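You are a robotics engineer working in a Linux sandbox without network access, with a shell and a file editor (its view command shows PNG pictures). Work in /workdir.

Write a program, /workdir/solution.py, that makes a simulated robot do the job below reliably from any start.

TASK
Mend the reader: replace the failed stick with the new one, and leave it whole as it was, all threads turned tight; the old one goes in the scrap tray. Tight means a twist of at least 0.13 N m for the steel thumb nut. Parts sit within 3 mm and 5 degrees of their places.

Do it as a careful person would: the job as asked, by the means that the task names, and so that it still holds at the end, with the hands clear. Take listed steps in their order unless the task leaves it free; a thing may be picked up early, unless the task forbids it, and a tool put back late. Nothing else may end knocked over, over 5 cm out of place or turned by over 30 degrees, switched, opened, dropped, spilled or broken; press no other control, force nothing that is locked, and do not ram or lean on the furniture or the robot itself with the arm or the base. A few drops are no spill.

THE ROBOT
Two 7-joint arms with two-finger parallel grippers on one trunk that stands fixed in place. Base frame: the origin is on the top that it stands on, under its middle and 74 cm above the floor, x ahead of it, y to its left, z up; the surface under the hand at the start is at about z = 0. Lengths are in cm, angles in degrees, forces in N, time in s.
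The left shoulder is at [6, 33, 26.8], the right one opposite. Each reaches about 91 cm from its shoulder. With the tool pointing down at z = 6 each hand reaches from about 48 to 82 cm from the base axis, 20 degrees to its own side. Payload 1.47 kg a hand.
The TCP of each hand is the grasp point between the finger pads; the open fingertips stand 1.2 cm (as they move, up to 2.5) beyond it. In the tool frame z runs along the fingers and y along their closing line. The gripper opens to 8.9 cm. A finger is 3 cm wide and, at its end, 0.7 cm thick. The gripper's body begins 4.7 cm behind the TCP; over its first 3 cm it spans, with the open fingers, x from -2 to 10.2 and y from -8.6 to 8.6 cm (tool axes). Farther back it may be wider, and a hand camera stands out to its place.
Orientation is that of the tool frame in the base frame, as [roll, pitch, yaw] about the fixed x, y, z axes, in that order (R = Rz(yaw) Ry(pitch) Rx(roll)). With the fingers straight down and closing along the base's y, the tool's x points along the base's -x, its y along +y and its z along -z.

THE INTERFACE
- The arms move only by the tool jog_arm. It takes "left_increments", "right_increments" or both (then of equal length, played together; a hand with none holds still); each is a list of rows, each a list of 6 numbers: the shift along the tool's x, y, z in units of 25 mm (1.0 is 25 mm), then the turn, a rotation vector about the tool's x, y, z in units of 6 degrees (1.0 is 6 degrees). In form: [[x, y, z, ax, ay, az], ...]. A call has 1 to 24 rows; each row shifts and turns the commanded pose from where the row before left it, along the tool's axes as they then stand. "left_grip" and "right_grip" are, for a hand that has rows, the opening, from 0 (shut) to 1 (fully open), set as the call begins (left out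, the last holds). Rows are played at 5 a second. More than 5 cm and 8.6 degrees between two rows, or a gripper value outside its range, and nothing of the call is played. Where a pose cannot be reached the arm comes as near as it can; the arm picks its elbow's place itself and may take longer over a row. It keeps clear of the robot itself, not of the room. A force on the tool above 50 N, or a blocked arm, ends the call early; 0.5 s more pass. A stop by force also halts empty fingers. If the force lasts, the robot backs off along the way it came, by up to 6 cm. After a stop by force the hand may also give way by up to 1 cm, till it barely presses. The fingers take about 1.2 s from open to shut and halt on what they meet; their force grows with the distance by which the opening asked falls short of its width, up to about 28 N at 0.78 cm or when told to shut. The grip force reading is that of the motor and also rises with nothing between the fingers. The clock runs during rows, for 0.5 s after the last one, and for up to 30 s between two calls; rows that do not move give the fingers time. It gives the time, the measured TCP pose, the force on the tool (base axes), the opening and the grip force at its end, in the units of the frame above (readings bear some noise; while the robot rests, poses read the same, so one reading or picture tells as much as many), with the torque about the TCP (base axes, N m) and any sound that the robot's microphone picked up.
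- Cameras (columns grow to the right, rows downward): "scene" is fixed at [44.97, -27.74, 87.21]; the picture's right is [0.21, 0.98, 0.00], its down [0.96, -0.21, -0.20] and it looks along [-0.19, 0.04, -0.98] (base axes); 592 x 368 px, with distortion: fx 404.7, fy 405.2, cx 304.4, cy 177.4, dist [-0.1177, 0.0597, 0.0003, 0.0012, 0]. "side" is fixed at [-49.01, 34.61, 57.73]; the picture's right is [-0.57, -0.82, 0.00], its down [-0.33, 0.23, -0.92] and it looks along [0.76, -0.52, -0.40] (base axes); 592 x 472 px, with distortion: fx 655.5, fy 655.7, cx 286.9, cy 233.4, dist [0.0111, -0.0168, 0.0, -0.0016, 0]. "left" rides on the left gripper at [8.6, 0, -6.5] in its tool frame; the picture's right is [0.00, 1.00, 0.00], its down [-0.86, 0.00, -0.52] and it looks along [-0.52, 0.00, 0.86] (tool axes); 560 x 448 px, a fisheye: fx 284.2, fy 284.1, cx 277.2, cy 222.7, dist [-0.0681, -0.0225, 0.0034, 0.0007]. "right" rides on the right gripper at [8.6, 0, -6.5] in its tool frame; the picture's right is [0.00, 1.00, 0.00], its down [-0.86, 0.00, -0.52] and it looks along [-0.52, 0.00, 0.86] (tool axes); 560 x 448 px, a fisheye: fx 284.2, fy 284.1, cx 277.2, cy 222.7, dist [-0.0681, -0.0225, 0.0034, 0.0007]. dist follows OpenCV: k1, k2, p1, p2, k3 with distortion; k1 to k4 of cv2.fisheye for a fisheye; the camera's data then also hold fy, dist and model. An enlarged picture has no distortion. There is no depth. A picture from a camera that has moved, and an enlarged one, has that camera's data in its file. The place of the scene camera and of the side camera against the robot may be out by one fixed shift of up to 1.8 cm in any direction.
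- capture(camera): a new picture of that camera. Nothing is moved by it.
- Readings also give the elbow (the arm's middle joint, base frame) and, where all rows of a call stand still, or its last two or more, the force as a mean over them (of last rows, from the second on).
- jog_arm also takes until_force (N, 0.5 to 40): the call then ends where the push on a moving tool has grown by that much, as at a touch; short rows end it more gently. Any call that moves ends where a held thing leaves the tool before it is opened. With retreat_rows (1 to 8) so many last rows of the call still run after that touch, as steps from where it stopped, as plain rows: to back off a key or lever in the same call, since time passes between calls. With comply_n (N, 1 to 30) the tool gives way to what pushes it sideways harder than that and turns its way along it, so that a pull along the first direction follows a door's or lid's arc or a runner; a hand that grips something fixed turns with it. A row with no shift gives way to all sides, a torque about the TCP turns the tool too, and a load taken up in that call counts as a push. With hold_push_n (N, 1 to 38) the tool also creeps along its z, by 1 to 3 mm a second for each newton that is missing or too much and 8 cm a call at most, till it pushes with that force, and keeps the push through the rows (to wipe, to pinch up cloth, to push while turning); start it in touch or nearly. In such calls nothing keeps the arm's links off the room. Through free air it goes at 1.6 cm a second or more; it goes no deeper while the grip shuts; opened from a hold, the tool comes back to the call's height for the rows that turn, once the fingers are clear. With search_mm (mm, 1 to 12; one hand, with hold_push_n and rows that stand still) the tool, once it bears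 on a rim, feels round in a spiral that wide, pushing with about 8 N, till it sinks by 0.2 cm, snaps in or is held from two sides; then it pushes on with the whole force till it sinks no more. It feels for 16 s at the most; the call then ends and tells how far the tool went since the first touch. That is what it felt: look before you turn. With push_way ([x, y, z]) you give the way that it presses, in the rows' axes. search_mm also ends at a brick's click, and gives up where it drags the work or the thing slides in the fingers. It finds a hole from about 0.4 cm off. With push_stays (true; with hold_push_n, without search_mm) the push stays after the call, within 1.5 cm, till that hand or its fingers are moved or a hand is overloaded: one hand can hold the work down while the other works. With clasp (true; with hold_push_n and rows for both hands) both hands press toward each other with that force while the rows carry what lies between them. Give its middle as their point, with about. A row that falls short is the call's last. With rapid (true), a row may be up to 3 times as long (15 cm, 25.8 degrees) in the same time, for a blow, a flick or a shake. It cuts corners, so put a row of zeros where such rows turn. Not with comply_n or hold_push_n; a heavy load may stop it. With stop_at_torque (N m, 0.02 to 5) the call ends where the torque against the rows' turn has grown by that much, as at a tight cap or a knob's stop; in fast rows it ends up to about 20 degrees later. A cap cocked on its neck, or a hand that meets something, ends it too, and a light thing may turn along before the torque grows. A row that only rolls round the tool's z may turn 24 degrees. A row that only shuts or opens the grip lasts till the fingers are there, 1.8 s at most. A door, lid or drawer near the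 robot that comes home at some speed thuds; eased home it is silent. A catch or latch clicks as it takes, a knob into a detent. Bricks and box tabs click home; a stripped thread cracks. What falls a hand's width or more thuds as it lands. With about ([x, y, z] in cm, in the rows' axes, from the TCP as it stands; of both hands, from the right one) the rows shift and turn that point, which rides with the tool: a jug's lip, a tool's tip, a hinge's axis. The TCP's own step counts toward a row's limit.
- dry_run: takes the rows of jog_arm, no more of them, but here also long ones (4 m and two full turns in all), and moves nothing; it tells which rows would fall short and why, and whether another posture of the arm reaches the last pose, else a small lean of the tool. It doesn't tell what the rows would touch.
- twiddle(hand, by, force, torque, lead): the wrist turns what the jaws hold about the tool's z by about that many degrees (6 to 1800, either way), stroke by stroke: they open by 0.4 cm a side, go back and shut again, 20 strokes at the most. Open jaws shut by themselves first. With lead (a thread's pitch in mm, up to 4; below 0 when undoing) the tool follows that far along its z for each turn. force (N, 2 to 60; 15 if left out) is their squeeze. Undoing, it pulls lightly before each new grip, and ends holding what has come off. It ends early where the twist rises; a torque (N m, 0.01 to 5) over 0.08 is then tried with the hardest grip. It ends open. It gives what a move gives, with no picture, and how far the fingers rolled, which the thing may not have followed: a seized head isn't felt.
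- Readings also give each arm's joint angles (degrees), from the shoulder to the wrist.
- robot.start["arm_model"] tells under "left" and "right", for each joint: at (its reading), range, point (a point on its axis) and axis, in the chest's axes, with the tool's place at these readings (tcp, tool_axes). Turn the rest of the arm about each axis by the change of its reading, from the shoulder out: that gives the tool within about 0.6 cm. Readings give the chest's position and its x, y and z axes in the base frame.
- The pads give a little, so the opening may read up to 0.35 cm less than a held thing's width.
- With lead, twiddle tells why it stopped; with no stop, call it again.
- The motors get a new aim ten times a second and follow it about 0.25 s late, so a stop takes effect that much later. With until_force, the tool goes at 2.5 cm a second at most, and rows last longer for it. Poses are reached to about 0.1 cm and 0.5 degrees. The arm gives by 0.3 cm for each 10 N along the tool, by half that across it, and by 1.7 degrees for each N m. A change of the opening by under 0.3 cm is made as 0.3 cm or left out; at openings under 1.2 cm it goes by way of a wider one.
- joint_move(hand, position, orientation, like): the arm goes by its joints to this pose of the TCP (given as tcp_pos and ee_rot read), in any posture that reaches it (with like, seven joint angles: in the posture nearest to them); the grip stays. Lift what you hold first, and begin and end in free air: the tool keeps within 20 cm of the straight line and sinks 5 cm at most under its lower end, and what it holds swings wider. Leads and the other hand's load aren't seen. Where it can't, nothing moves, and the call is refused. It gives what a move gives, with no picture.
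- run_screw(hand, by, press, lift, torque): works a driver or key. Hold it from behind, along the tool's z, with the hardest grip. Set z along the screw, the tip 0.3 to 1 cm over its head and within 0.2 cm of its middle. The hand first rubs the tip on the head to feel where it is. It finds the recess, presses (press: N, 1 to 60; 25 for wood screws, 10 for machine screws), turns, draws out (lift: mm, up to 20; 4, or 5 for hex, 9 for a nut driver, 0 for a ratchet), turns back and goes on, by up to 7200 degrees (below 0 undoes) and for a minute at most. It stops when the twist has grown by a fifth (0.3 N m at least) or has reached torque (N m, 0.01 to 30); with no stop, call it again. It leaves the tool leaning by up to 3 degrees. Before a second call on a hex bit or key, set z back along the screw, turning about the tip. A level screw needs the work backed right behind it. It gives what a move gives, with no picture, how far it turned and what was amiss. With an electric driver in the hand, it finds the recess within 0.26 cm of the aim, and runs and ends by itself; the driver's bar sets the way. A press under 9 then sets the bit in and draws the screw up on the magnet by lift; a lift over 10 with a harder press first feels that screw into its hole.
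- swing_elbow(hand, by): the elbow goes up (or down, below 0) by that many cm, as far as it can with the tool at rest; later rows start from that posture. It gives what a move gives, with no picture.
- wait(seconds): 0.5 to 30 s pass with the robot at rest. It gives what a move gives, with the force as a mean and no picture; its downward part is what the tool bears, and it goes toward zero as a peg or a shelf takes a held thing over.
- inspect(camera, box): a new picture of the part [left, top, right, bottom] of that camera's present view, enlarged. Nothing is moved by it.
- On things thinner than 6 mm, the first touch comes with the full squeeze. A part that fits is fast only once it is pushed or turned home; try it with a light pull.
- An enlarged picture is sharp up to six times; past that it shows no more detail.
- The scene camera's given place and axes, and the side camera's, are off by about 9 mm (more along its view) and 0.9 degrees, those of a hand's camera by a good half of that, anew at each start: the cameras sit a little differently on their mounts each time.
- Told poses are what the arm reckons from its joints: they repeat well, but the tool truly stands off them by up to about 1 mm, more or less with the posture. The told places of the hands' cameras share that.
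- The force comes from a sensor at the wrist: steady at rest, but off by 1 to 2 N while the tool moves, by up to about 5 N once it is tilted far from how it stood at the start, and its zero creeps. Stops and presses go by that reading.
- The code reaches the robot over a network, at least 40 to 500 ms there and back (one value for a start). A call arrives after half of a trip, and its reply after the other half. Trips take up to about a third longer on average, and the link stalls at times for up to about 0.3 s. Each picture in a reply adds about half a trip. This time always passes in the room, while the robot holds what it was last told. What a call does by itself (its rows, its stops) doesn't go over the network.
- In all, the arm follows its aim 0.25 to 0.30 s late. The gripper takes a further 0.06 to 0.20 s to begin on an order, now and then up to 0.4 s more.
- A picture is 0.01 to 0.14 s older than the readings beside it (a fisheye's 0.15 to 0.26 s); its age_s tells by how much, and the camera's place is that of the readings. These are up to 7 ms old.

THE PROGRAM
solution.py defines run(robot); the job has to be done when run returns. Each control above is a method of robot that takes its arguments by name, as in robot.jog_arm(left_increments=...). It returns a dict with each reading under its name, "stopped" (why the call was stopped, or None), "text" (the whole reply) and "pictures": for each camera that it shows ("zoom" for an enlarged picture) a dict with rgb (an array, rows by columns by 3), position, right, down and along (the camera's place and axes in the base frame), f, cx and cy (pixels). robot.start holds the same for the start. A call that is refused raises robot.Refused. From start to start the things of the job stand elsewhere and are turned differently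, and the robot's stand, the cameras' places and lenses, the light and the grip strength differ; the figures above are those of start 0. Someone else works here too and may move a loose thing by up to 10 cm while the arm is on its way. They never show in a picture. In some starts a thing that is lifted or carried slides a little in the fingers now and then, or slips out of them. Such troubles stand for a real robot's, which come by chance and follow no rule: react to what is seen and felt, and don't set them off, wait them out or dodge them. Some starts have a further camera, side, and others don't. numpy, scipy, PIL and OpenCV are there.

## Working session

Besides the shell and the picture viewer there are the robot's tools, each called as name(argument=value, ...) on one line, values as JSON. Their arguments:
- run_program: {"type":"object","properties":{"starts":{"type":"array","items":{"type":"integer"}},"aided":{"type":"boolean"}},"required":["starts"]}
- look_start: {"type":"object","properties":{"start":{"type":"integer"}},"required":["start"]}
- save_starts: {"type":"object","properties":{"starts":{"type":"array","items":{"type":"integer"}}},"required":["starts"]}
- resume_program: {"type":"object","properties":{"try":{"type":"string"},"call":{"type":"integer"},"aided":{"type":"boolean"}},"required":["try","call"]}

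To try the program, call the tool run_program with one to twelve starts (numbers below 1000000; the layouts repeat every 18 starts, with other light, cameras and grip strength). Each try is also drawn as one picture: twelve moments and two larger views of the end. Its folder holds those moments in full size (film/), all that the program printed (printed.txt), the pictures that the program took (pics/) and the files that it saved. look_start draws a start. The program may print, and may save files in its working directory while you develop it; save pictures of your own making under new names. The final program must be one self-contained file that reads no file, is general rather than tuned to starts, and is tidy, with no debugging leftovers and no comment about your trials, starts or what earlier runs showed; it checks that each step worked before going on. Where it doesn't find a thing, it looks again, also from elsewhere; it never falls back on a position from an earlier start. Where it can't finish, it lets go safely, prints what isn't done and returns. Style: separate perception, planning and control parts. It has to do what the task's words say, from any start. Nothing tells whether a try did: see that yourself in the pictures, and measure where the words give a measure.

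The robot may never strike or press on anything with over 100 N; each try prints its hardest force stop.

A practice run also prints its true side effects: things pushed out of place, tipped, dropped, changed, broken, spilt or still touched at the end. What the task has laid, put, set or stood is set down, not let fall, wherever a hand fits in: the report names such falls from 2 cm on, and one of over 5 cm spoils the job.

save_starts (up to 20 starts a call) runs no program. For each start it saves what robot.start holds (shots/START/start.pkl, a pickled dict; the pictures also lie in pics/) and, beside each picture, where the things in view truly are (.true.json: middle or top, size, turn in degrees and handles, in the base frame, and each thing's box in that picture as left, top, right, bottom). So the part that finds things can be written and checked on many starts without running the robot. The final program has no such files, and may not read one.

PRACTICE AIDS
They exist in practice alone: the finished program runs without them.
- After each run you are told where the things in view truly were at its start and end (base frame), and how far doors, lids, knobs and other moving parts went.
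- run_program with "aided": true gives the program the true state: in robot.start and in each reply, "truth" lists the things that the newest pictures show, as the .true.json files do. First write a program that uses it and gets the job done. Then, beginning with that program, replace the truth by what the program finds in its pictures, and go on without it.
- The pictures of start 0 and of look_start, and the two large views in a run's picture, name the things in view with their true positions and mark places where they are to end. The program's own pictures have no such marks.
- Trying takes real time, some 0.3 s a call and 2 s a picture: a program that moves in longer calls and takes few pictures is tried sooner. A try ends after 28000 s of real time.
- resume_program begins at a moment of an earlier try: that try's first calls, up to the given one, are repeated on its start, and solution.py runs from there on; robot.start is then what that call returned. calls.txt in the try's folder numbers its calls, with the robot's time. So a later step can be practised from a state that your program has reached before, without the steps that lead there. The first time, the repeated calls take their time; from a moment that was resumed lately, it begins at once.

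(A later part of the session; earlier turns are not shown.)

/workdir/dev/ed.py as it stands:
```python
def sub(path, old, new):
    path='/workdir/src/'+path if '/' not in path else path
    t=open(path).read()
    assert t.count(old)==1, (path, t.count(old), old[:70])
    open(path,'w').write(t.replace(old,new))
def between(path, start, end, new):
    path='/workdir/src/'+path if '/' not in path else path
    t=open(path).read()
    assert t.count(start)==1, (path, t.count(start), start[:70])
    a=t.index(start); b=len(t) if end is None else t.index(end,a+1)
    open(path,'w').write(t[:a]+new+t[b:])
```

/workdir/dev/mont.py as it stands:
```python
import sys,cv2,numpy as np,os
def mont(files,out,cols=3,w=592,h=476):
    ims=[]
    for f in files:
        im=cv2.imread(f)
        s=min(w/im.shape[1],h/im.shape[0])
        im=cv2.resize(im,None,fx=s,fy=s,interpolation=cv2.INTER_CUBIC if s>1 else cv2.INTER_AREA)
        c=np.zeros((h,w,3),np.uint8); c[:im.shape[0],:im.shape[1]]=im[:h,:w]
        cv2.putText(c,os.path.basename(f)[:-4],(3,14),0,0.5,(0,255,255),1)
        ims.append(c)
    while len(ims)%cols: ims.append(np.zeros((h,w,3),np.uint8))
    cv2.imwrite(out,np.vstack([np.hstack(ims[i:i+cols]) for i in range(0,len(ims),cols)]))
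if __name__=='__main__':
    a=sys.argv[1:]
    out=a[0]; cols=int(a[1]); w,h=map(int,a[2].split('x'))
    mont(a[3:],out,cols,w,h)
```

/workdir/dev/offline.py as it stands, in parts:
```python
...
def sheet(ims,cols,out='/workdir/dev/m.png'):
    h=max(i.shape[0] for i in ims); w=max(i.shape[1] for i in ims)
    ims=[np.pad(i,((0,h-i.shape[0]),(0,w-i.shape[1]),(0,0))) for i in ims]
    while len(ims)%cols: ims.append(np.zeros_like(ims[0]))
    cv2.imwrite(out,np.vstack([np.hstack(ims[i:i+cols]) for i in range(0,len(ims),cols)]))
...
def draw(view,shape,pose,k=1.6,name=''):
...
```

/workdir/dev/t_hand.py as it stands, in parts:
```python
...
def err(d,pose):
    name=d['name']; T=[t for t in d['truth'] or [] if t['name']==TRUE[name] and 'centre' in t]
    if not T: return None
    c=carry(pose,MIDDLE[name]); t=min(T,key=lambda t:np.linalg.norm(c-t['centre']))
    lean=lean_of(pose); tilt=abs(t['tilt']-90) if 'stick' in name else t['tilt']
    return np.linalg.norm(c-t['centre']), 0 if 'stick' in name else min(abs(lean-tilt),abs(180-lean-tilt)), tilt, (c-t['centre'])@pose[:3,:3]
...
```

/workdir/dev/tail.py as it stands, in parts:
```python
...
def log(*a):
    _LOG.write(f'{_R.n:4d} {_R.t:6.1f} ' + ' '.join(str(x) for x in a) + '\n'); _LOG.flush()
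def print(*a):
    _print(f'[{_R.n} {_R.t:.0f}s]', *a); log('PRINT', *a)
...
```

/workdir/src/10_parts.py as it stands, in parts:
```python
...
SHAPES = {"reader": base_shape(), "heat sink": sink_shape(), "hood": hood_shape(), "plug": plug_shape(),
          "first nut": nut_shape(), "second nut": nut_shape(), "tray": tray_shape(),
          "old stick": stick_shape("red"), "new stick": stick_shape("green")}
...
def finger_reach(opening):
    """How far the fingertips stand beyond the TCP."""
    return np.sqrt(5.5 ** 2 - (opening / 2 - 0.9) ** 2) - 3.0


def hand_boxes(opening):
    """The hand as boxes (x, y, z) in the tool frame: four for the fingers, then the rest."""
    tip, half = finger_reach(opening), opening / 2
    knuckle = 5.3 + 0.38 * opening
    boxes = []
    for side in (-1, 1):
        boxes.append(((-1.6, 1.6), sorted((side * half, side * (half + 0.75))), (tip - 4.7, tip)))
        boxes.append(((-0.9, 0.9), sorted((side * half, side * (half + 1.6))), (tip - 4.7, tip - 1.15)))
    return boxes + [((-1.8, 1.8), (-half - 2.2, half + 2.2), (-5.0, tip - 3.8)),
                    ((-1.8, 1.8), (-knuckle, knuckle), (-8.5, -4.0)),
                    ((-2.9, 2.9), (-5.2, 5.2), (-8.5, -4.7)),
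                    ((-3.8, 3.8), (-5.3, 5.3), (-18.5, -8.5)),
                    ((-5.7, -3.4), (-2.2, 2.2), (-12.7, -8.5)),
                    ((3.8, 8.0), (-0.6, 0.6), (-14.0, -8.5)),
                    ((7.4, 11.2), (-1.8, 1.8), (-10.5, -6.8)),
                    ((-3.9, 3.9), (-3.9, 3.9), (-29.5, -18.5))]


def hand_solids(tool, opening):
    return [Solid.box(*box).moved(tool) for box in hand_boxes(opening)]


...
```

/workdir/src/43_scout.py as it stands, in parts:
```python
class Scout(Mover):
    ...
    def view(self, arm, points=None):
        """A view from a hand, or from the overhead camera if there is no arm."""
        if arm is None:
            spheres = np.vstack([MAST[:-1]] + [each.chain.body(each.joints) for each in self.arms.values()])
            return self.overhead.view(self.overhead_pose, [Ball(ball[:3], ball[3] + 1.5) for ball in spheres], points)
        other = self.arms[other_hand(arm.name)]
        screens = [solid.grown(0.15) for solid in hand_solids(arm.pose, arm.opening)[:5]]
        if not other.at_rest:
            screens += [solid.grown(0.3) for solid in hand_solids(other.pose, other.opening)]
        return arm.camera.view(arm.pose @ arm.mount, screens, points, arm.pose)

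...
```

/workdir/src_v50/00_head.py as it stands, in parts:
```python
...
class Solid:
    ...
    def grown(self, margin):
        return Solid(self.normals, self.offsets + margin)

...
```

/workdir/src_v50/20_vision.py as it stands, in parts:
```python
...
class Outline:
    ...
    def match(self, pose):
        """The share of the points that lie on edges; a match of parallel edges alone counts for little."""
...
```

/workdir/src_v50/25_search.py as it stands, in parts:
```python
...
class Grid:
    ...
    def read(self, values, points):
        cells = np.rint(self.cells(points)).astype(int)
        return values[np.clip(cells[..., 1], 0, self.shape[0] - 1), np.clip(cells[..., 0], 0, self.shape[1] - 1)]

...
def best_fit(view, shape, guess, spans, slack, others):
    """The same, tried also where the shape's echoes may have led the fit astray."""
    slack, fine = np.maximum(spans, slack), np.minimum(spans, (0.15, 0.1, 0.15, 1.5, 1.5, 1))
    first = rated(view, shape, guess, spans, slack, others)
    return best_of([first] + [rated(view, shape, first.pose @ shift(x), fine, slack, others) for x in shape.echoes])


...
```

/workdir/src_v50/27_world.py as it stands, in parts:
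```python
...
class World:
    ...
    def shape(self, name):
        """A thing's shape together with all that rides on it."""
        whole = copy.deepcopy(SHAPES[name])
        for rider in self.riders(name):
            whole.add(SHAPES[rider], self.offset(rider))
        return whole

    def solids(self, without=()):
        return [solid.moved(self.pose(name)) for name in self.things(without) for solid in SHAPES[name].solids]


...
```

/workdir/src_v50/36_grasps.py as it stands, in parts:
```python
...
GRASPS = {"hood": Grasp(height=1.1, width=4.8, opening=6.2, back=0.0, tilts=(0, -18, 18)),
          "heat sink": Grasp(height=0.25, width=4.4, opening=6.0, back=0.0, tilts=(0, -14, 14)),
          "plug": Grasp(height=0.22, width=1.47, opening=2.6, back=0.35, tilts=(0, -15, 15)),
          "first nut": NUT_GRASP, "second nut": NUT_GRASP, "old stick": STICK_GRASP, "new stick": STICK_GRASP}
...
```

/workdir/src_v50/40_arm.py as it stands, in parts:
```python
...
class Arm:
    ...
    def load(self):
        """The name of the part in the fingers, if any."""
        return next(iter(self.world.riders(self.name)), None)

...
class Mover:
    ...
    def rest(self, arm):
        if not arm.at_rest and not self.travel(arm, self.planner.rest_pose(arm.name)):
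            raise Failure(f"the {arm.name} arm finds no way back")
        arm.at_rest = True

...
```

```bash
cd /workdir && cat dev/views.py; cat dev/t_hand.py; cat /tmp/s3.py; cat /tmp/h4.py; cat dev/tail.py
```

```text
exec(open('/workdir/dev/offline.py').read())
def load(path):
    d=pickle.load(open(path,'rb')); pic=dict(d['lens']); pic['rgb']=cv2.imdecode(d['png'],1)
    v=View(pic,d['pose'],[Solid(*s) for s in d['screens']],d['tool']); W=World(); W.places.update(d['places'])
    return d,v,W
exec(open('/workdir/dev/views.py').read())
import os, re
TRUE = {"hood": "fan hood", "heat sink": "heat sink", "plug": "retaining plug", "old stick": "failed stick", "new stick": "new stick", "first nut": "steel thumb nut", "second nut": "steel thumb nut"}
MIDDLE = {"hood": (0, 0, 1.2), "heat sink": (0, 0, .85), "plug": (0, 0, .22), "old stick": (-.28, 0, .4), "new stick": (-.28, 0, .4), "first nut": (0, 0, .55), "second nut": (0, 0, .55)}
def err(d,pose):
    name=d['name']; T=[t for t in d['truth'] or [] if t['name']==TRUE[name] and 'centre' in t]
    if not T: return None
    c=carry(pose,MIDDLE[name]); t=min(T,key=lambda t:np.linalg.norm(c-t['centre']))
    lean=lean_of(pose); tilt=abs(t['tilt']-90) if 'stick' in name else t['tilt']
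    return np.linalg.norm(c-t['centre']), 0 if 'stick' in name else min(abs(lean-tilt),abs(180-lean-tilt)), tilt, (c-t['centre'])@pose[:3,:3]
def cases():
    out=[]
    for f in sorted(glob.glob('/workdir/runs/0[3-9][3-9]_*/log.txt')):
        last=-9
        for l in open(f):
            m=re.match(r' *(\d+) .* REFIT (.*) on (left|right) ',l)
            if m:
                n=int(m.group(1)); p=os.path.dirname(f)+f'/v_{n:04d}.pkl'
                if n>last+1 and os.path.exists(p): out.append(p)
                last=n
    return out
def trial(p):
    d,v,W=load(p); name=d['name']; shape=SHAPES[name]; others=W.solids(without=[name]); guess=d['guess']
    slack=(0.03,0.03,0.03,0.3,0.3,0.3*bool(shape.repeat)); res={}
    def do(tag,f):
        t=time.process_time(); r,pose=f(); res[tag]=(r,err(d,pose),between(guess,pose),time.process_time()-t,pose)
    do('narrow',lambda:best_fit(v,shape,guess,(0.4,0,0.3,0,5,0),slack,others))
    do('wide',lambda:best_fit(v,shape,guess,(1.2,0,0.8,0,16,0),slack,others))
    do('mid',lambda:best_fit(v,shape,guess,(0.6,0,0.5,0,12,0),slack,others))
    pivot=inverse(guess)@v.tool@shift(z=finger_reach(GRASPS[name].width)-0.4); pivot=shift(pivot[0,3],0,pivot[2,3])
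    for a in (-36,-18,18,36):
        do(f'p{a}',lambda:best_fit(v,shape,guess@pivot@turn(y=a)@inverse(pivot),(0.6,0,0.5,0,11,0),slack,others))
    return p,name,res
if __name__=='__main__':
    from multiprocessing import Pool
    C=cases(); print(len(C))
    with Pool(2) as P: R=P.map(trial,C,4)
    pickle.dump(R,open('/tmp/hand.pkl','wb'))
__name__='x'; exec(open('/workdir/dev/t_hand.py').read())
V={'still':(0.12,0.06,0.1,0,2,0),'narrow':(0.4,0,0.3,0,5,0),'narrowy':(0.4,0.08,0.3,0,5,0),'wide':(1.2,0,0.8,0,18,0),'widey':(1.2,0.08,0.8,0,18,0)}
def trial(p):
    d,v,W=load(p); name=d['name']; shape=SHAPES[name]; others=W.solids(without=[name]); guess=d['guess']
    if lean_of(guess)>30: shape=FALLEN_SHAPES[name]
    slack=(0.03,0.03,0.03,0.3,0.3,0.3*bool(shape.repeat)); res={'guess':(0,err(d,guess))}
    for k,sp in V.items():
        t=time.process_time(); r,pose=best_fit(v,shape,guess,sp,slack,others); res[k]=(r,err(d,pose),between(guess,pose),time.process_time()-t)
    return p,name,res
import __main__; __main__.trial=trial; trial.__module__='__main__'
from multiprocessing import Pool
C=[p for p in cases() if '049_start141' not in p or int(p[-8:-4])<700]; print(len(C))
with Pool(2) as P: R=P.map(trial,C,4)
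pickle.dump(R,open('/tmp/hand2.pkl','wb'))
import pickle,numpy as np,collections,sys
np.set_printoptions(precision=2,suppress=True,linewidth=200)
R=[r for r in pickle.load(open('/tmp/hand2.pkl','rb')) if r[2]['narrow'][1] is not None]
def pick(res,name,keys,prefs):
    c=[(res[k][0]/(p[name=='plug'] if isinstance(p,tuple) else p),k) for k,p in zip(keys,prefs) if res[k][0]>.52]
    return max(c)[1] if c else None
def stats(keys,prefs,show=False):
    bad=collections.Counter(); none=0; E=collections.defaultdict(list)
    for p,name,res in R:
        k=pick(res,name,keys,prefs); g=name.split()[-1]
        if k is None: none+=1; continue
        e=res[k][1]; E[g].append(e[0])
        if e[0]>.25 or e[1]>5:
            bad[g]+=1
            if show: print('  ',p[14:-4],g,k,'guess',round(res['guess'][1][0],2),*[f'{a} {res[a][0]:.2f}/{res[a][1][0]:.2f}/{res[a][1][1]:.0f}' for a in keys])
    print(keys,prefs,'none',none,'bad',dict(bad),{n:round(float(np.percentile(e,90)),2) for n,e in sorted(E.items())})
W=(1.4,1.13)
stats(('narrow','wide'),(1,W))
stats(('narrowy','wide'),(1,W))
stats(('narrowy','widey'),(1,W))
for s in (1.0,1.03,1.07):
    stats(('still','narrow','wide'),(1,s,(1.4*s,1.13)))
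    stats(('still','narrowy','wide'),(1,s,(1.4*s,1.13)))
stats(('still','narrowy','widey'),(1,1.03,(1.2,1.13)))
stats(('still','narrowy','wide'),(1,1.03,(1.4,1.13)),True)
print({k:round(np.mean([r[2][k][3] for r in R]),2) for k in R[0][2] if k!='guess'})


# ---------------------------------------------------------------- DEV TAIL (not in the final build)
import os, pickle, json, time, traceback
np.set_printoptions(precision=2, suppress=True, linewidth=200)
_LOG = None; _R = None; _print = print
TRUE = {"reader": "reader base", "hood": "fan hood", "heat sink": "heat sink", "plug": "retaining plug", "old stick": "failed stick",
        "new stick": "new stick", "tray": "scrap tray", "first nut": "steel thumb nut", "second nut": "steel thumb nut"}
MIDDLE = {"reader": (0, 0, 1.95), "hood": (0, 0, 1.2), "heat sink": (0, 0, .85), "plug": (0, 0, .22), "old stick": (-.28, 0, .4),
          "new stick": (-.28, 0, .4), "tray": (0, 0, 1.1), "first nut": (0, 0, .55), "second nut": (0, 0, .55)}
def log(*a):
    _LOG.write(f'{_R.n:4d} {_R.t:6.1f} ' + ' '.join(str(x) for x in a) + '\n'); _LOG.flush()
def print(*a):
    _print(f'[{_R.n} {_R.t:.0f}s]', *a); log('PRINT', *a)
def vs_truth(name, pose):
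    T = [t for t in (_R.truth or []) if t['name'] == TRUE[name] and 'centre' in t]
    if not T: return ''
    c = carry(pose, MIDDLE[name]); t = min(T, key=lambda t: np.linalg.norm(c - t['centre']))
    dy = wrap(2 * (yaw_of(pose) - t['yaw'] + 90 * ('stick' in name))) / 2
    return f"ERR {c - t['centre']} yaw {dy:.1f} tilt {t['tilt']}"
class Proxy:
    def __init__(s, robot):
        s.robot, s.Refused, s.n, s.t, s.truth, s.last = robot, robot.Refused, 0, robot.start['time_s'], robot.start.get('truth'), dict(robot.start)
        s.start = robot.start
    def __getattr__(s, name):
        def call(**k):
            s.n += 1
            try: r = getattr(s.robot, name)(**k)
            except s.Refused as e:
                log('REFUSED', name, e); raise
            s.t = r.get('time_s', s.t); s.truth = r.get('truth') or s.truth
            s.last.update({a: b for a, b in r.items() if a not in ('pictures', 'truth')})
            hands = [h for h in HANDS if h + '_increments' in k or k.get('hand') == h]
            for h in hands:
                rows = np.array(k.get(h + '_increments', [[0] * 6])) * Arm.ROW_UNITS
                opts = {a: (round(b * 8.9, 2) if a.endswith('grip') else b) for a, b in k.items() if not a.endswith('increments') and a not in ('hand', 'position', 'orientation', 'like', 'push_way')}
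                log(' ', name[:5], h[0], len(rows), rows.sum(0), *[f'{a.split("_")[-1]}={b}' for a, b in opts.items()], '->', r[h + '_tcp_pos'], r[h + '_ee_rot'], 'F', r[h + '_force'], 'T', r[h + '_wrist_torque'], 'w', r[h + '_grip_width'],
                    ('q ' + str(np.round(r[h + '_joint angles']).astype(int)) if np.abs(rows[:, :3]).sum() > 5 or name == 'joint_move' else ''), ('HEARD ' + str(r['heard'])) if r.get('heard') else '', ('STOP ' + r['stopped'][:110]) if r.get('stopped') else '')
            if not hands and name == 'wait': log('  wait', *[(r[h + '_force'], r[h + '_wrist_torque']) for h in HANDS], r.get('heard') or '')
            elif not hands and r.get('heard'): log('  HEARD', r['heard'])
            return r
        return call
def overlay(view, shape, pose, tag, others=()):
    o = Outline(view, shape, pose, 3, others); im = np.ascontiguousarray(view.rgb[:, :, ::-1])
    if len(o.points):
        e, s = o.nearest_edges(np.zeros(len(o.points)), 1.5); tol = max(1., .03 * view.scale(place_of(pose)))
        for p, ee, ss in zip(o.pixels, e, s):
            cv2.circle(im, tuple(int(v) for v in p * 16), 18, (0, 255, 0) if abs(ee) < tol and ss > .35 else (0, 0, 255), -1, cv2.LINE_AA, 4)
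    cv2.putText(im, f'{_R.n} {tag}', (3, 16), 0, .55, (0, 255, 255), 2)
    cv2.imwrite(f'o_{_R.n:04d}.jpg', im)
_views = {}
def _keep(view, **k):
    pickle.dump(dict(lens=view.lens, png=cv2.imencode('.png', view.rgb)[1], pose=view.pose, tool=view.tool, truth=_R.truth, places=dict(_JOB.world.places),
                     screens=[(s.normals, s.offsets) for s in view.screens if isinstance(s, Solid)], **k), open(f'v_{_R.n:04d}.pkl', 'wb'))
_view = Scout.view
def _v(self, arm, points=None):
    v = _views['last'] = _view(self, arm, points); return v
Scout.view = _v
_rate = Scout.rate
def _r(self, arm, name, guess, focus=None):
    rating, pose = _rate(self, arm, name, guess, focus)
    log('RATE', name, arm and arm.name, f'{rating:.2f}', place_of(pose), f'yaw {yaw_of(pose):.1f}', 'moved', between(guess, pose), vs_truth(name, pose))
    overlay(_views['last'], self.world.shape(name), pose, f'{name} {rating:.2f}', self.world.solids(without=[name, *self.world.riders(name)]))
    _keep(_views['last'], kind='rate', name=name, guess=guess, result=pose)
    return Sighting(rating, pose)
Scout.rate = _r
_refit = Scout.refit
def _f(self, arm, name, *spans):
    _views['fits'] = []; before = self.world.pose(name); ok = _refit(self, arm, name, *spans); pose = self.world.pose(name)
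    fit = min(_views['fits'], key=lambda f: apart(f.pose, pose)[0]) if ok else _views['fit']
    log('REFIT', name, 'on', self.world.parent(name), ok, f'rating {fit.found:.2f}', 'moved', between(before, fit.pose), vs_truth(name, fit.pose))
    overlay(_views['last'], SHAPES[name], fit.pose, f'refit {name} {fit.found:.2f}', self.world.solids(without=[name]))
    _keep(_views['last'], kind='refit', name=name, guess=before, result=fit.pose, spans=spans)
    return ok
Scout.refit = _f
_fit_fallen = fit_fallen
def fit_fallen(views, shape, guess, others, random):
    t = time.process_time(); rating, pose = _fit_fallen(views, shape, guess, others, random); name = next(n for n, s in FALLEN_SHAPES.items() if s is shape)
    if rating > 0.4 or len(views) > 1: log('FALLEN', name, len(views), f'{rating:.2f}', place_of(pose), f'yaw {yaw_of(pose):.1f} lean {lean_of(pose):.1f}', vs_truth(name, pose))
    if _views.get('best', (0, 0))[0] != _R.n or rating > _views['best'][1]:
        _views['best'] = _R.n, rating
        overlay(views[-1], shape, pose, f'fallen {name} {rating:.2f}', others); _keep(views[-1], kind='fallen', name=name, guess=guess, result=pose)
    return Sighting(rating, pose)
_search_fallen = search_fallen
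def search_fallen(view, name, middle, reach, height_at, count):
    r = _search_fallen(view, name, middle, reach, height_at, count)
    if count > 1:
        _keep(view, kind='search', name=name, middle=middle, reach=reach)
        log('SEARCH_FALLEN', name, middle, len(r), [(t['centre'], t['tilt']) for t in _R.truth or [] if t['name'] == TRUE[name] and 'centre' in t])
    return r
_jog = Arm.jog; _carries = collections.Counter(); _armed = {}
def _j(self, steps, opening=None, **options):
    if self.load and self.load in _armed and len(steps) > 5:
        share = _armed.pop(self.load); k = max(2, int(share * len(steps))); _jog(self, steps[:k]); log('INJECT DROP', self.load, place_of(self.world.pose(self.load)))
        w = GRASPS[self.load].width
        for width in (w + 1.6, w + 1.6, w - 1):
            self.call('jog_arm', **{self.name + '_increments': [[0] * 6], self.name + '_grip': width / 8.9})
        self.track(self.aim, 'the held thing left the tool'); return 'left'
    return _jog(self, steps, opening, **options)
Arm.jog = _j
_carry_to = Handler.carry_to
def _c(self, arm, places, swing=0.0):
    _carries[arm.load] += 1
    for item in str(_CFG.get('drop', '')).split(','):
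        f = item.split(':')
        if len(f) == 4 and os.getcwd().endswith('start' + f[0]) and f[1] == arm.load and int(f[2]) == _carries[arm.load]: _armed[arm.load] = float(f[3])
    return _carry_to(self, arm, places, swing)
Handler.carry_to = _c
_best_fit = best_fit
def best_fit(*a, **k):
    r = _best_fit(*a, **k); _views['fit'] = Fit(r[1], 0, r[0]); _views.setdefault('fits', []).append(_views['fit']); return r
_fit_mount = fit_mount
def fit_mount(views, shape, poses, mount):
    r = _fit_mount(views, shape, poses, mount)
    log('MOUNT', len(views), between(mount, r[0]), f'miss {r[2]:.2f}', place_of(r[1]), yaw_of(r[1]).round(2), vs_truth('reader', r[1])); return r
def _trace(cls, name, show=lambda a, r: ''):
    f = getattr(cls, name)
    def g(self, *a, **k):
        t = time.process_time()
        try: r = f(self, *a, **k)
        except Failure as e:
            log('FAIL in', name, e); raise
        log(name.upper(), show(a, r), f'cpu {time.process_time() - t:.1f}'); return r
    setattr(cls, name, g)
_trace(Planner, 'route', lambda a, r: (a[0], place_of(a[1]), f'top {max(p[2, 3] for p in r[0]):.1f} cost {r[1]:.1f}'))
_trace(Planner, 'approach', lambda a, r: (r[1].round(), f'{r[2]:.1f}'))
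_trace(Planner, 'choose_visit', lambda a, r: r); _trace(Planner, 'choose_pair', lambda a, r: r)
for _n in ('come_down', 'close_on', 'set_down', 'thread_on', 'slide_on', 'confirm', 'move_part'): _trace(Handler, _n, lambda a, r: r)
_trace(Job, 'start_nut', lambda a, r: (r, round(_JOB.height_over(*a), 2), [(t['centre'], t['tilt']) for t in _R.truth or [] if t['name'] == 'steel thumb nut']))
_trace(Handler, 'drag', lambda a, r: a)
for _n in ('loosen', 'run_down', 'join_in', 'press_plug', 'plug_holds'): _trace(Job, _n, lambda a, r: r)
_trace(Mover, 'travel', lambda a, r: r or 'BLOCKED')
for _n in ('find', 'discover', 'find_fallen'): _trace(Scout, _n, lambda a, r: a[-1])
_trace(Scout, 'locate', lambda a, r: r or 'MOVED')
for _n in ('urge', 'bear'): _trace(Arm, _n, lambda a, r: (r, [(h, x.push) for h, x in _JOB.arms.items() if not x.at_rest]))
def _floor_png(job):
    f = job.floor; im = np.zeros((*f.grid.shape, 3), np.uint8); im[f.known] = 90; im[f.clutter] = (0, 0, 200)
    im[..., 1] = np.maximum(im[..., 1], np.clip(f.terrain(job.world) * 25, 0, 255)); cv2.imwrite('floor.png', im.transpose(1, 0, 2))
def _state(job):
    return dict(places=dict(job.world.places), floor={k: getattr(job.floor, k) for k in ('known', 'clutter', 'heights')}, n=_R.n, t=_R.t, last=dict(_R.last), aims={h: a.aim for h, a in job.arms.items()},
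                arms={h: (a.mount, a.at_rest) for h, a in job.arms.items()}, extra={k: v for k, v in job.__dict__.items() if k not in ('world', 'floor', 'arms', 'planner', 'parking', 'overhead', 'robot', 'fallen')})
_Job = Job
class Job(_Job):
    def __init__(self, robot):
        global _JOB
        _JOB = self; super().__init__(robot); self.first_step = 0
        if _STATE:
            self.world.places.update(_STATE['places']); self.floor.__dict__.update(_STATE['floor']); self.__dict__.update(_STATE['extra'])
            for h, a in self.arms.items():
                a.mount, a.at_rest = _STATE['arms'][h]; a.camera.doubt = self.overhead.doubt = 0; a.read(_STATE['last']); a.aim = _STATE.get('aims', {}).get(h, a.pose)
            self.first_step = _CFG['step']
    def steps(self):
        def wrapped(i, label, step):
            def go():
                os.path.exists(f'state_{i:02d}.pkl') or pickle.dump(_state(self), open(f'state_{i:02d}.pkl', 'wb')); log('=====', i, label); _print(f'== {i} [{_R.n} {_R.t:.0f}s] {label}')
                if i >= _CFG.get('stop', 99): raise SystemExit
                if i == _CFG.get('probe_step', self.first_step) and _CFG.get('probe') and os.getcwd().endswith(str(_CFG.get('probe_start', ''))):
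                    exec(open(_CFG['probe']).read(), dict(globals(), job=self, robot=_R))
                step(); _floor_png(self)
            return go
        return [(label, wrapped(i, label, step)) for i, (label, step) in enumerate(super().steps())][self.first_step:]
    def let_go(self):
        log(traceback.format_exc())
        if not _CFG.get('no_let_go'): super().let_go()
_run = run
def run(robot):
    global _LOG, _R, _STATE, _CFG
    _CFG = CONFIG; _LOG = open('log.txt', 'w'); _R = Proxy(robot); _STATE = None
    if robot.start['time_s'] > 0:
        d = '/workdir/runs/' + _CFG['run']; _R.start = pickle.load(open(d + '/start.pkl', 'rb')); _STATE = pickle.load(open(f"{d}/state_{_CFG['step']:02d}.pkl", 'rb')); _R.n = _STATE['n']; _R.last = dict(_STATE['last'])
        assert abs(_STATE['t'] - robot.start['time_s']) < 12, (_STATE['t'], robot.start['time_s'])
    pickle.dump(dict(_R.start), open('start.pkl', 'wb')); t = time.time()
    try: _run(_R)
    except SystemExit: pass
    except Exception: log(traceback.format_exc()); _print(traceback.format_exc()[-1500:])
    _print(f'END calls {_R.n} sim {_R.t:.0f} real {time.time() - t:.0f} cpu {time.process_time():.0f}')
```

```bash
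cd /workdir && grep -h "REFIT .* on \(left\|right\)" runs/050_start133/log.txt | cut -c1-190 | head -30; ls runs | tail -14; cat dev/offline.py
```

```text
 179  358.7 REFIT first nut on right True rating 0.98 moved [-0.   -0.04 -0.03  0.01 -0.71  0.  ] ERR [ 0.03 -0.03 -0.04] yaw -57.7 tilt 0
 303  587.0 REFIT second nut on right True rating 0.98 moved [-0.01 -0.05 -0.03  0.03 -0.71 -0.  ] ERR [ 0.08 -0.03 -0.05] yaw 85.7 tilt 1
 319  620.0 REFIT hood on right True rating 0.91 moved [ 0.02 -0.02  0.03  0.03 -0.1   0.01] ERR [-0.03  0.01 -0.07] yaw -0.2 tilt 0
 335  654.4 REFIT heat sink on right True rating 0.98 moved [-0.   -0.02  0.01  0.    0.27 -0.01] ERR [-0.02 -0.02 -0.11] yaw 0.4 tilt 0
 388  773.3 REFIT plug on left True rating 0.82 moved [ 0.03  0.03 -0.05  0.05  6.13  0.  ] ERR [-0.04 -0.17 -0.07] yaw 0.3 tilt 7
 466  930.7 REFIT old stick on left True rating 0.91 moved [ 0.02 -0.03 -0.    0.01  0.54 -0.02] ERR [-0.02  0.   -0.03] yaw -0.3 tilt 90
 484  967.6 REFIT new stick on left True rating 0.99 moved [-0.   -0.03 -0.02 -0.02  0.03 -0.2 ] ERR [-0.09  0.05  0.01] yaw -0.2 tilt 90
 548 1101.3 REFIT plug on left True rating 0.78 moved [-0.01 -0.03 -0.01  0.    0.49 -0.  ] ERR [-0.06  0.02  0.  ] yaw 29.3 tilt 0
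 599 1220.9 REFIT heat sink on right True rating 0.87 moved [-0.02  0.   -0.32 -0.01 -2.59 -0.01] ERR [-0.02  0.03  0.21] yaw 0.2 tilt 0
 605 1232.3 REFIT heat sink on right True rating 0.92 moved [ 0.    0.01 -0.03 -0.   -0.09  0.01] ERR [0.03 0.04 0.21] yaw 0.3 tilt 2
 637 1316.7 REFIT heat sink on left True rating 0.90 moved [ 0.01  0.03 -0.1   0.   -3.98 -0.09] ERR [0.09 0.05 0.63] yaw 0.0 tilt 0
 645 1335.7 REFIT heat sink on left True rating 0.86 moved [ 0.05  0.01 -0.08 -0.   -2.94 -0.01] ERR [-0.03 -0.04  0.5 ] yaw 0.4 tilt 0
 653 1351.0 REFIT heat sink on left True rating 0.87 moved [-0.    0.   -0.03 -0.01 -0.35  0.  ] ERR [-0.03 -0.01  0.48] yaw 0.3 tilt 3
 661 1367.5 REFIT heat sink on left True rating 0.91 moved [ 0.05 -0.   -0.14 -0.   -1.92 -0.01] ERR [-0.01 -0.06  0.21] yaw 0.1 tilt 1
 670 1391.4 REFIT heat sink on left True rating 0.90 moved [ 0.01 -0.01 -0.04  0.   -1.18  0.01] ERR [-0.01  0.08  0.42] yaw 0.1 tilt 2
049_start138
049_start141
050_start133
050_start141
050_start144
050_start146
050_start149
050_start150
050_start152
050_start155
050_start158
050_start159
050_start160
050_start161
import sys,pickle,time,glob
for f in sorted(glob.glob('/workdir/src/[0-3]*.py')): exec(compile(open(f).read(),f,'exec'))
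sys.path.insert(0,'/workdir/dev'); from truth import things
np.set_printoptions(precision=2,suppress=True,linewidth=170)
def sheet(ims,cols,out='/workdir/dev/m.png'):
    h=max(i.shape[0] for i in ims); w=max(i.shape[1] for i in ims)
    ims=[np.pad(i,((0,h-i.shape[0]),(0,w-i.shape[1]),(0,0))) for i in ims]
    while len(ims)%cols: ims.append(np.zeros_like(ims[0]))
    cv2.imwrite(out,np.vstack([np.hstack(ims[i:i+cols]) for i in range(0,len(ims),cols)]))
def start(i): return pickle.load(open(f'/workdir/shots/{i}/start.pkl','rb'))
def true_world(i):
    T={t['name']:t for t in things(i)}; w=World()
    c=lambda n:T[n].get('centre',T[n].get('top'))[:2]
    w.put('reader',flat(*c('reader base'),0,T['reader base']['yaw']))
    for n in SEATS:
        if n!='new stick': w.put(n,SEATS[n],'reader')
    w.put('tray',flat(*c('scrap tray'),0,T['scrap tray']['yaw']))
    w.put('new stick',flat(*c('new stick'),0,T['new stick']['yaw']-90)@shift(0.28))
    return w
def draw(view,shape,pose,k=1.6,name=''):
    o=Outline(view,shape,pose,3); im=cv2.resize(view.rgb[:,:,::-1],None,fx=k,fy=k,interpolation=cv2.INTER_CUBIC)
    if len(o.points):
        e,s=o.nearest_edges(np.zeros(len(o.points)),1.5)
        for p,ee,ss in zip(o.pixels,e,s):
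            cv2.circle(im,tuple(int(v) for v in ((p+.5)*k-.5)*16),20,(0,255,0) if abs(ee)<1 and ss>.35 else (0,0,255),-1,cv2.LINE_AA,4)
    cv2.putText(im,name,(3,14),0,.5,(0,255,255),1)
    return im
```

```bash
cd /workdir && R=runs/050_start133; python3 dev/mont.py dev/m.png 3 560x448 $R/o_0637.jpg $R/o_0335.jpg $R/o_0319.jpg $R/o_0466.jpg $R/o_0179.jpg $R/o_0388.jpg
```

```text
(no output)
```

View /workdir/dev/m.png

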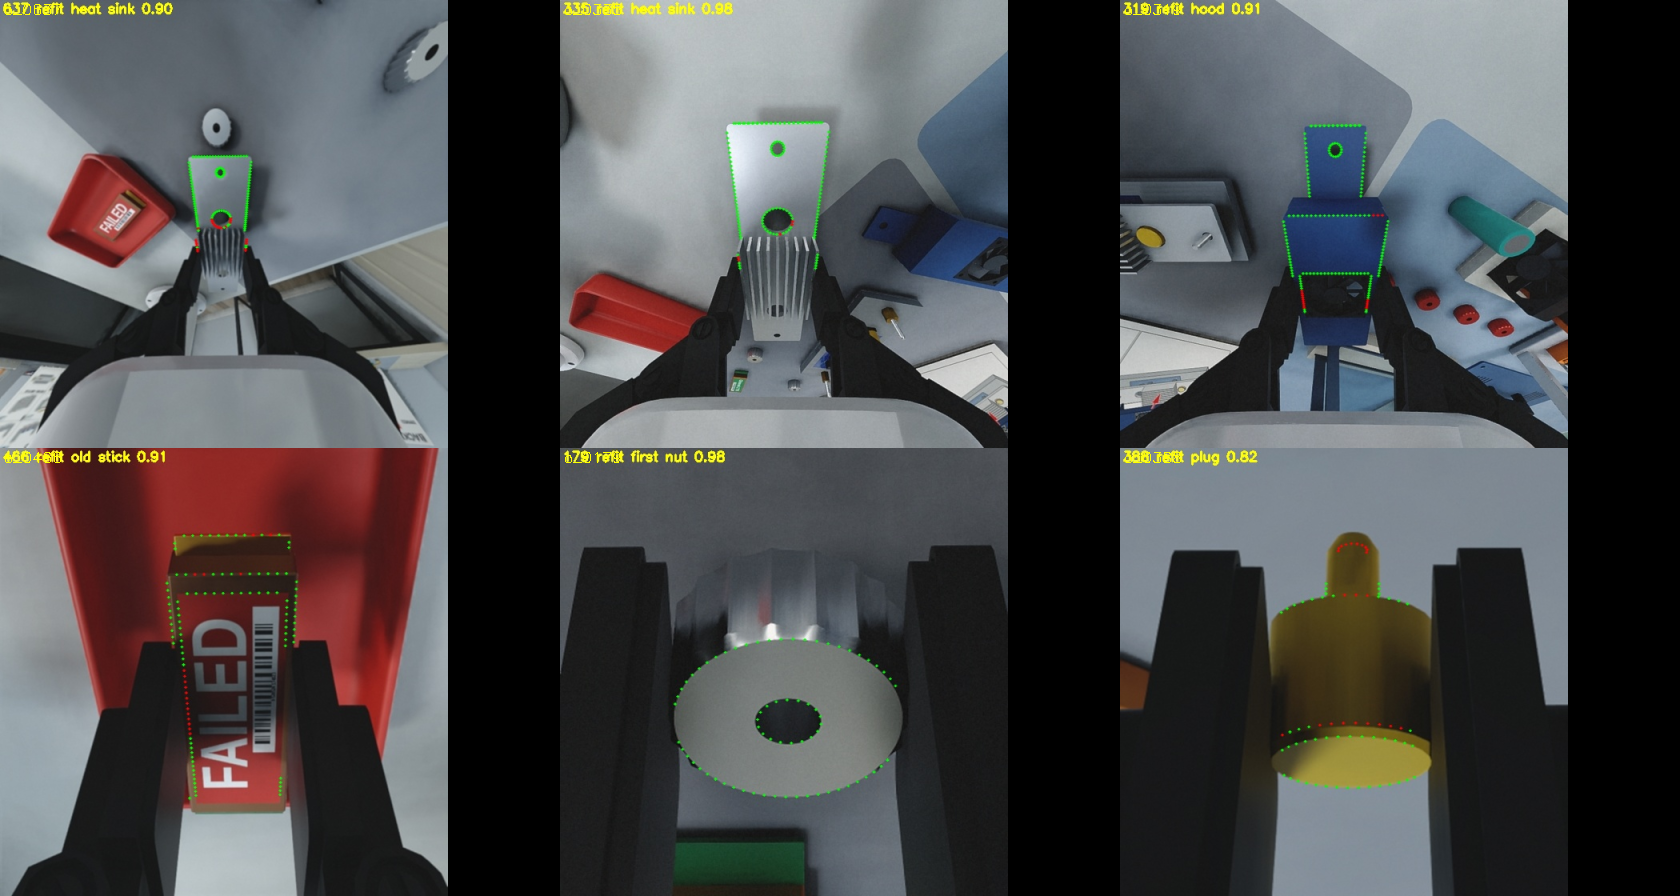

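```bash
cd /workdir && python3 - <<'E'
exec(open('/workdir/dev/ed.py').read())
between('src/10_parts.py','def hand_boxes(opening):','                    ((-2.9, 2.9), (-5.2, 5.2), (-8.5, -4.7)),','''def hand_boxes(opening):
    """The hand as boxes (x, y, z) in the tool frame: four for the fingers, four for their links and base, the rest."""
    tip, half = finger_reach(opening), opening / 2
    knuckle = 5.3 + 0.38 * opening
    boxes = [((-width, width), sorted((side * half, side * (half + thickness))), span)
             for width, thickness, span in ((1.6, 0.75, (tip - 4.7, tip)), (0.9, 1.6, (tip - 4.7, tip - 1.15)),
                                            (1.8, 2.2, (-5.0, tip - 3.8))) for side in (-1, 1)]
    return boxes + [((-1.8, 1.8), (-knuckle, knuckle), (-8.5, -4.0)),
''')
sub('src/43_scout.py','hand_solids(arm.pose, arm.opening)[:5]','hand_solids(arm.pose, arm.opening)[:8]')
E
sed -n '/^def hand_boxes/,/^def hand_solids/p' src/10_parts.py; cat dev/ed.py
```

```text
def hand_boxes(opening):
    """The hand as boxes (x, y, z) in the tool frame: four for the fingers, four for their links and base, the rest."""
    tip, half = finger_reach(opening), opening / 2
    knuckle = 5.3 + 0.38 * opening
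    boxes = [((-width, width), sorted((side * half, side * (half + thickness))), span)
             for width, thickness, span in ((1.6, 0.75, (tip - 4.7, tip)), (0.9, 1.6, (tip - 4.7, tip - 1.15)),
                                            (1.8, 2.2, (-5.0, tip - 3.8))) for side in (-1, 1)]
    return boxes + [((-1.8, 1.8), (-knuckle, knuckle), (-8.5, -4.0)),
                    ((-2.9, 2.9), (-5.2, 5.2), (-8.5, -4.7)),
                    ((-3.8, 3.8), (-5.3, 5.3), (-18.5, -8.5)),
                    ((-5.7, -3.4), (-2.2, 2.2), (-12.7, -8.5)),
                    ((3.8, 8.0), (-0.6, 0.6), (-14.0, -8.5)),
                    ((7.4, 11.2), (-1.8, 1.8), (-10.5, -6.8)),
                    ((-3.9, 3.9), (-3.9, 3.9), (-29.5, -18.5))]


def hand_solids(tool, opening):
def sub(path, old, new):
    path='/workdir/src/'+path if '/' not in path else path
    t=open(path).read()
    assert t.count(old)==1, (path, t.count(old), old[:70])
    open(path,'w').write(t.replace(old,new))
def between(path, start, end, new):
    path='/workdir/src/'+path if '/' not in path else path
    t=open(path).read()
    assert t.count(start)==1, (path, t.count(start), start[:70])
    a=t.index(start); b=len(t) if end is None else t.index(end,a+1)
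    open(path,'w').write(t[:a]+new+t[b:])
```

```bash
cd /workdir && cat > /tmp/s4.py <<'E'
__name__='x'; exec(open('/workdir/dev/t_hand.py').read())
V={'still':(0.12,0.06,0.1,0,2,0),'narrowy':(0.4,0.08,0.3,0,5,0),'wide':(1.2,0,0.8,0,18,0)}
def cases():
    out=[]
    for f in sorted(glob.glob('/workdir/runs/04[6-9]_*/log.txt')+glob.glob('/workdir/runs/05*/log.txt')):
        last=-9
        for l in open(f):
            m=re.match(r' *(\d+) .* REFIT (.*) on (left|right) ',l)
            if m and 'nut' not in m.group(2) and 'plug' not in m.group(2):
                n=int(m.group(1)); p=os.path.dirname(f)+f'/v_{n:04d}.pkl'
                if n>last+1 and os.path.exists(p): out.append(p)
                last=n
    return out
def trial(p):
    d,v,W=load(p); name=d['name']; shape=SHAPES[name]; others=W.solids(without=[name]); guess=d['guess']
    slack=(0.03,0.03,0.03,0.3,0.3,0.3*bool(shape.repeat)); out=[]
    for new in (0,1):
        res={'guess':(0,err(d,guess))}
        if new: v.screens=[s.grown(0.15) for s in hand_solids(v.tool,GRASPS[name].width)[:8]]
        for k,sp in V.items():
            t=time.process_time(); r,pose=best_fit(v,shape,guess,sp,slack,others); res[k]=(r,err(d,pose),between(guess,pose),time.process_time()-t,pose)
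        out.append(res)
    return p,name,out
import __main__; __main__.trial=trial; trial.__module__='__main__'
from multiprocessing import Pool
C=cases(); print(len(C))
with Pool(2) as P: R=P.map(trial,C,4)
pickle.dump(R,open('/tmp/hand3.pkl','wb'))
E
cat > /tmp/h5.py <<'E'
import pickle,numpy as np,collections,sys
np.set_printoptions(precision=2,suppress=True,linewidth=200)
R=[r for r in pickle.load(open('/tmp/hand3.pkl','rb')) if r[2][0]['still'][1] is not None]
def pick(res,keys=('still','narrowy','wide'),prefs=(1,1.03,1.35)):
    c=[(res[k][0]/p,k) for k,p in zip(keys,prefs) if res[k][0]>.52]
    return max(c)[1] if c else None
for new in (0,1):
    E=collections.defaultdict(list); none=0
    for p,name,out in R:
        res=out[new]; k=pick(res); g=name.split()[-1]
        if k is None: none+=1; print('  none',new,p[14:-4],g,[round(res[a][0],2) for a in ('still','narrowy','wide')]); continue
        e=res[k][1]; E[g].append((e[0],e[1],res[k][0]))
        if new and (e[0]>.22 or e[1]>2): print('  ',p[14:-4],g,k,'guess',round(res['guess'][1][0],2),*[f'{a} {res[a][0]:.2f}/{res[a][1][0]:.2f}/{res[a][1][1]:.0f}' for a in ('still','narrowy','wide')])
    print('new' if new else 'old','none',none)
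    for g,e in sorted(E.items()):
        e=np.array(e); print(' ',g,len(e),'dist',np.percentile(e[:,0],[50,90,100]),'tilt',np.percentile(e[:,1],[50,90,100]),'rating',np.percentile(e[:,2],[0,10,50]))
E
time python3 /tmp/s4.py && python3 /tmp/h5.py
```

```text
197
old none 0
  hood 52 dist [0.08 0.11 0.14] tilt [0.26 0.74 1.33] rating [0.8  0.87 0.93]
  sink 58 dist [0.08 0.23 0.64] tilt [0.31 1.5  4.04] rating [0.86 0.9  0.94]
  stick 87 dist [0.08 0.14 0.48] tilt [0. 0. 0.] rating [0.89 0.94 0.99]
   049_start123/v_0835 sink narrowy guess 0.08 still 0.42/0.15/16 narrowy 0.52/0.38/15 wide 0.56/0.96/9
   049_start133/v_0557 stick narrowy guess 0.6 still 0.57/0.65/0 narrowy 0.89/0.23/0 wide 0.81/0.15/0
   049_start141/v_0922 stick narrowy guess 0.48 still 0.47/0.62/0 narrowy 0.73/0.80/0 wide 0.81/0.98/0
   049_start141/v_1360 stick wide guess 0.53 still 0.51/0.78/0 narrowy 0.32/0.38/0 wide 0.69/0.84/0
   049_start141/v_1798 stick still guess 0.48 still 0.56/0.68/0 narrowy 0.35/0.43/0 wide 0.35/0.68/0
   050_start133/v_0637 sink narrowy guess 0.73 still 0.65/0.61/4 narrowy 0.68/0.32/2 wide 0.86/0.08/0
new none 0
  hood 52 dist [0.07 0.1  0.14] tilt [0.24 0.62 0.87] rating [0.64 0.84 0.94]
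  sink 58 dist [0.07 0.13 0.38] tilt [ 0.21  0.72 14.74] rating [0.52 0.91 0.95]
  stick 87 dist [0.07 0.13 0.84] tilt [0. 0. 0.] rating [0.56 0.92 0.99]
real	3m32.180s
user	6m56.396s
sys	0m3.971s
```

```bash
cd /workdir && cat > /tmp/h6.py <<'E'
exec(open('/workdir/dev/views.py').read())
R={r[0][14:-4]:r for r in pickle.load(open('/tmp/hand3.pkl','rb'))}
ims=[]
for key,k in (('049_start123/v_0835','narrowy'),('049_start141/v_0922','narrowy'),('050_start133/v_0637','wide')):
    p,name,out=R[key]; d,v,W=load(p)
    print(key,[(a,round(out[0][a][0],2),np.round(out[0][a][1][:3],2)) for a in ('still','narrowy','wide')])
    ims.append(draw(v,SHAPES[name],out[0][k][4],1.2,key+' old'))
    v.screens=[s.grown(0.15) for s in hand_solids(v.tool,GRASPS[name].width)[:8]]
    ims.append(draw(v,SHAPES[name],out[1][k][4],1.2,key+' new'))
sheet(ims[::2]+ims[1::2],3)
E
python3 /tmp/h6.py
```

```text
049_start123/v_0835 [('still', np.float64(0.38), array([ 0.12, 13.51, 16.  ])), ('narrowy', np.float64(0.6), array([ 0.48,  8.71, 16.  ])), ('wide', np.float64(0.93), array([ 0.06,  0.48, 16.  ]))]
049_start141/v_0922 [('still', np.float64(0.8), array([0.46, 0.  , 0.  ])), ('narrowy', np.float64(0.99), array([0.06, 0.  , 0.  ])), ('wide', np.float64(0.81), array([0.51, 0.  , 0.  ]))]
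050_start133/v_0637 [('still', np.float64(0.9), array([0.64, 4.04, 0.  ])), ('narrowy', np.float64(0.87), array([0.45, 3.17, 0.  ])), ('wide', np.float64(0.89), array([0.1 , 0.12, 0.  ]))]
```

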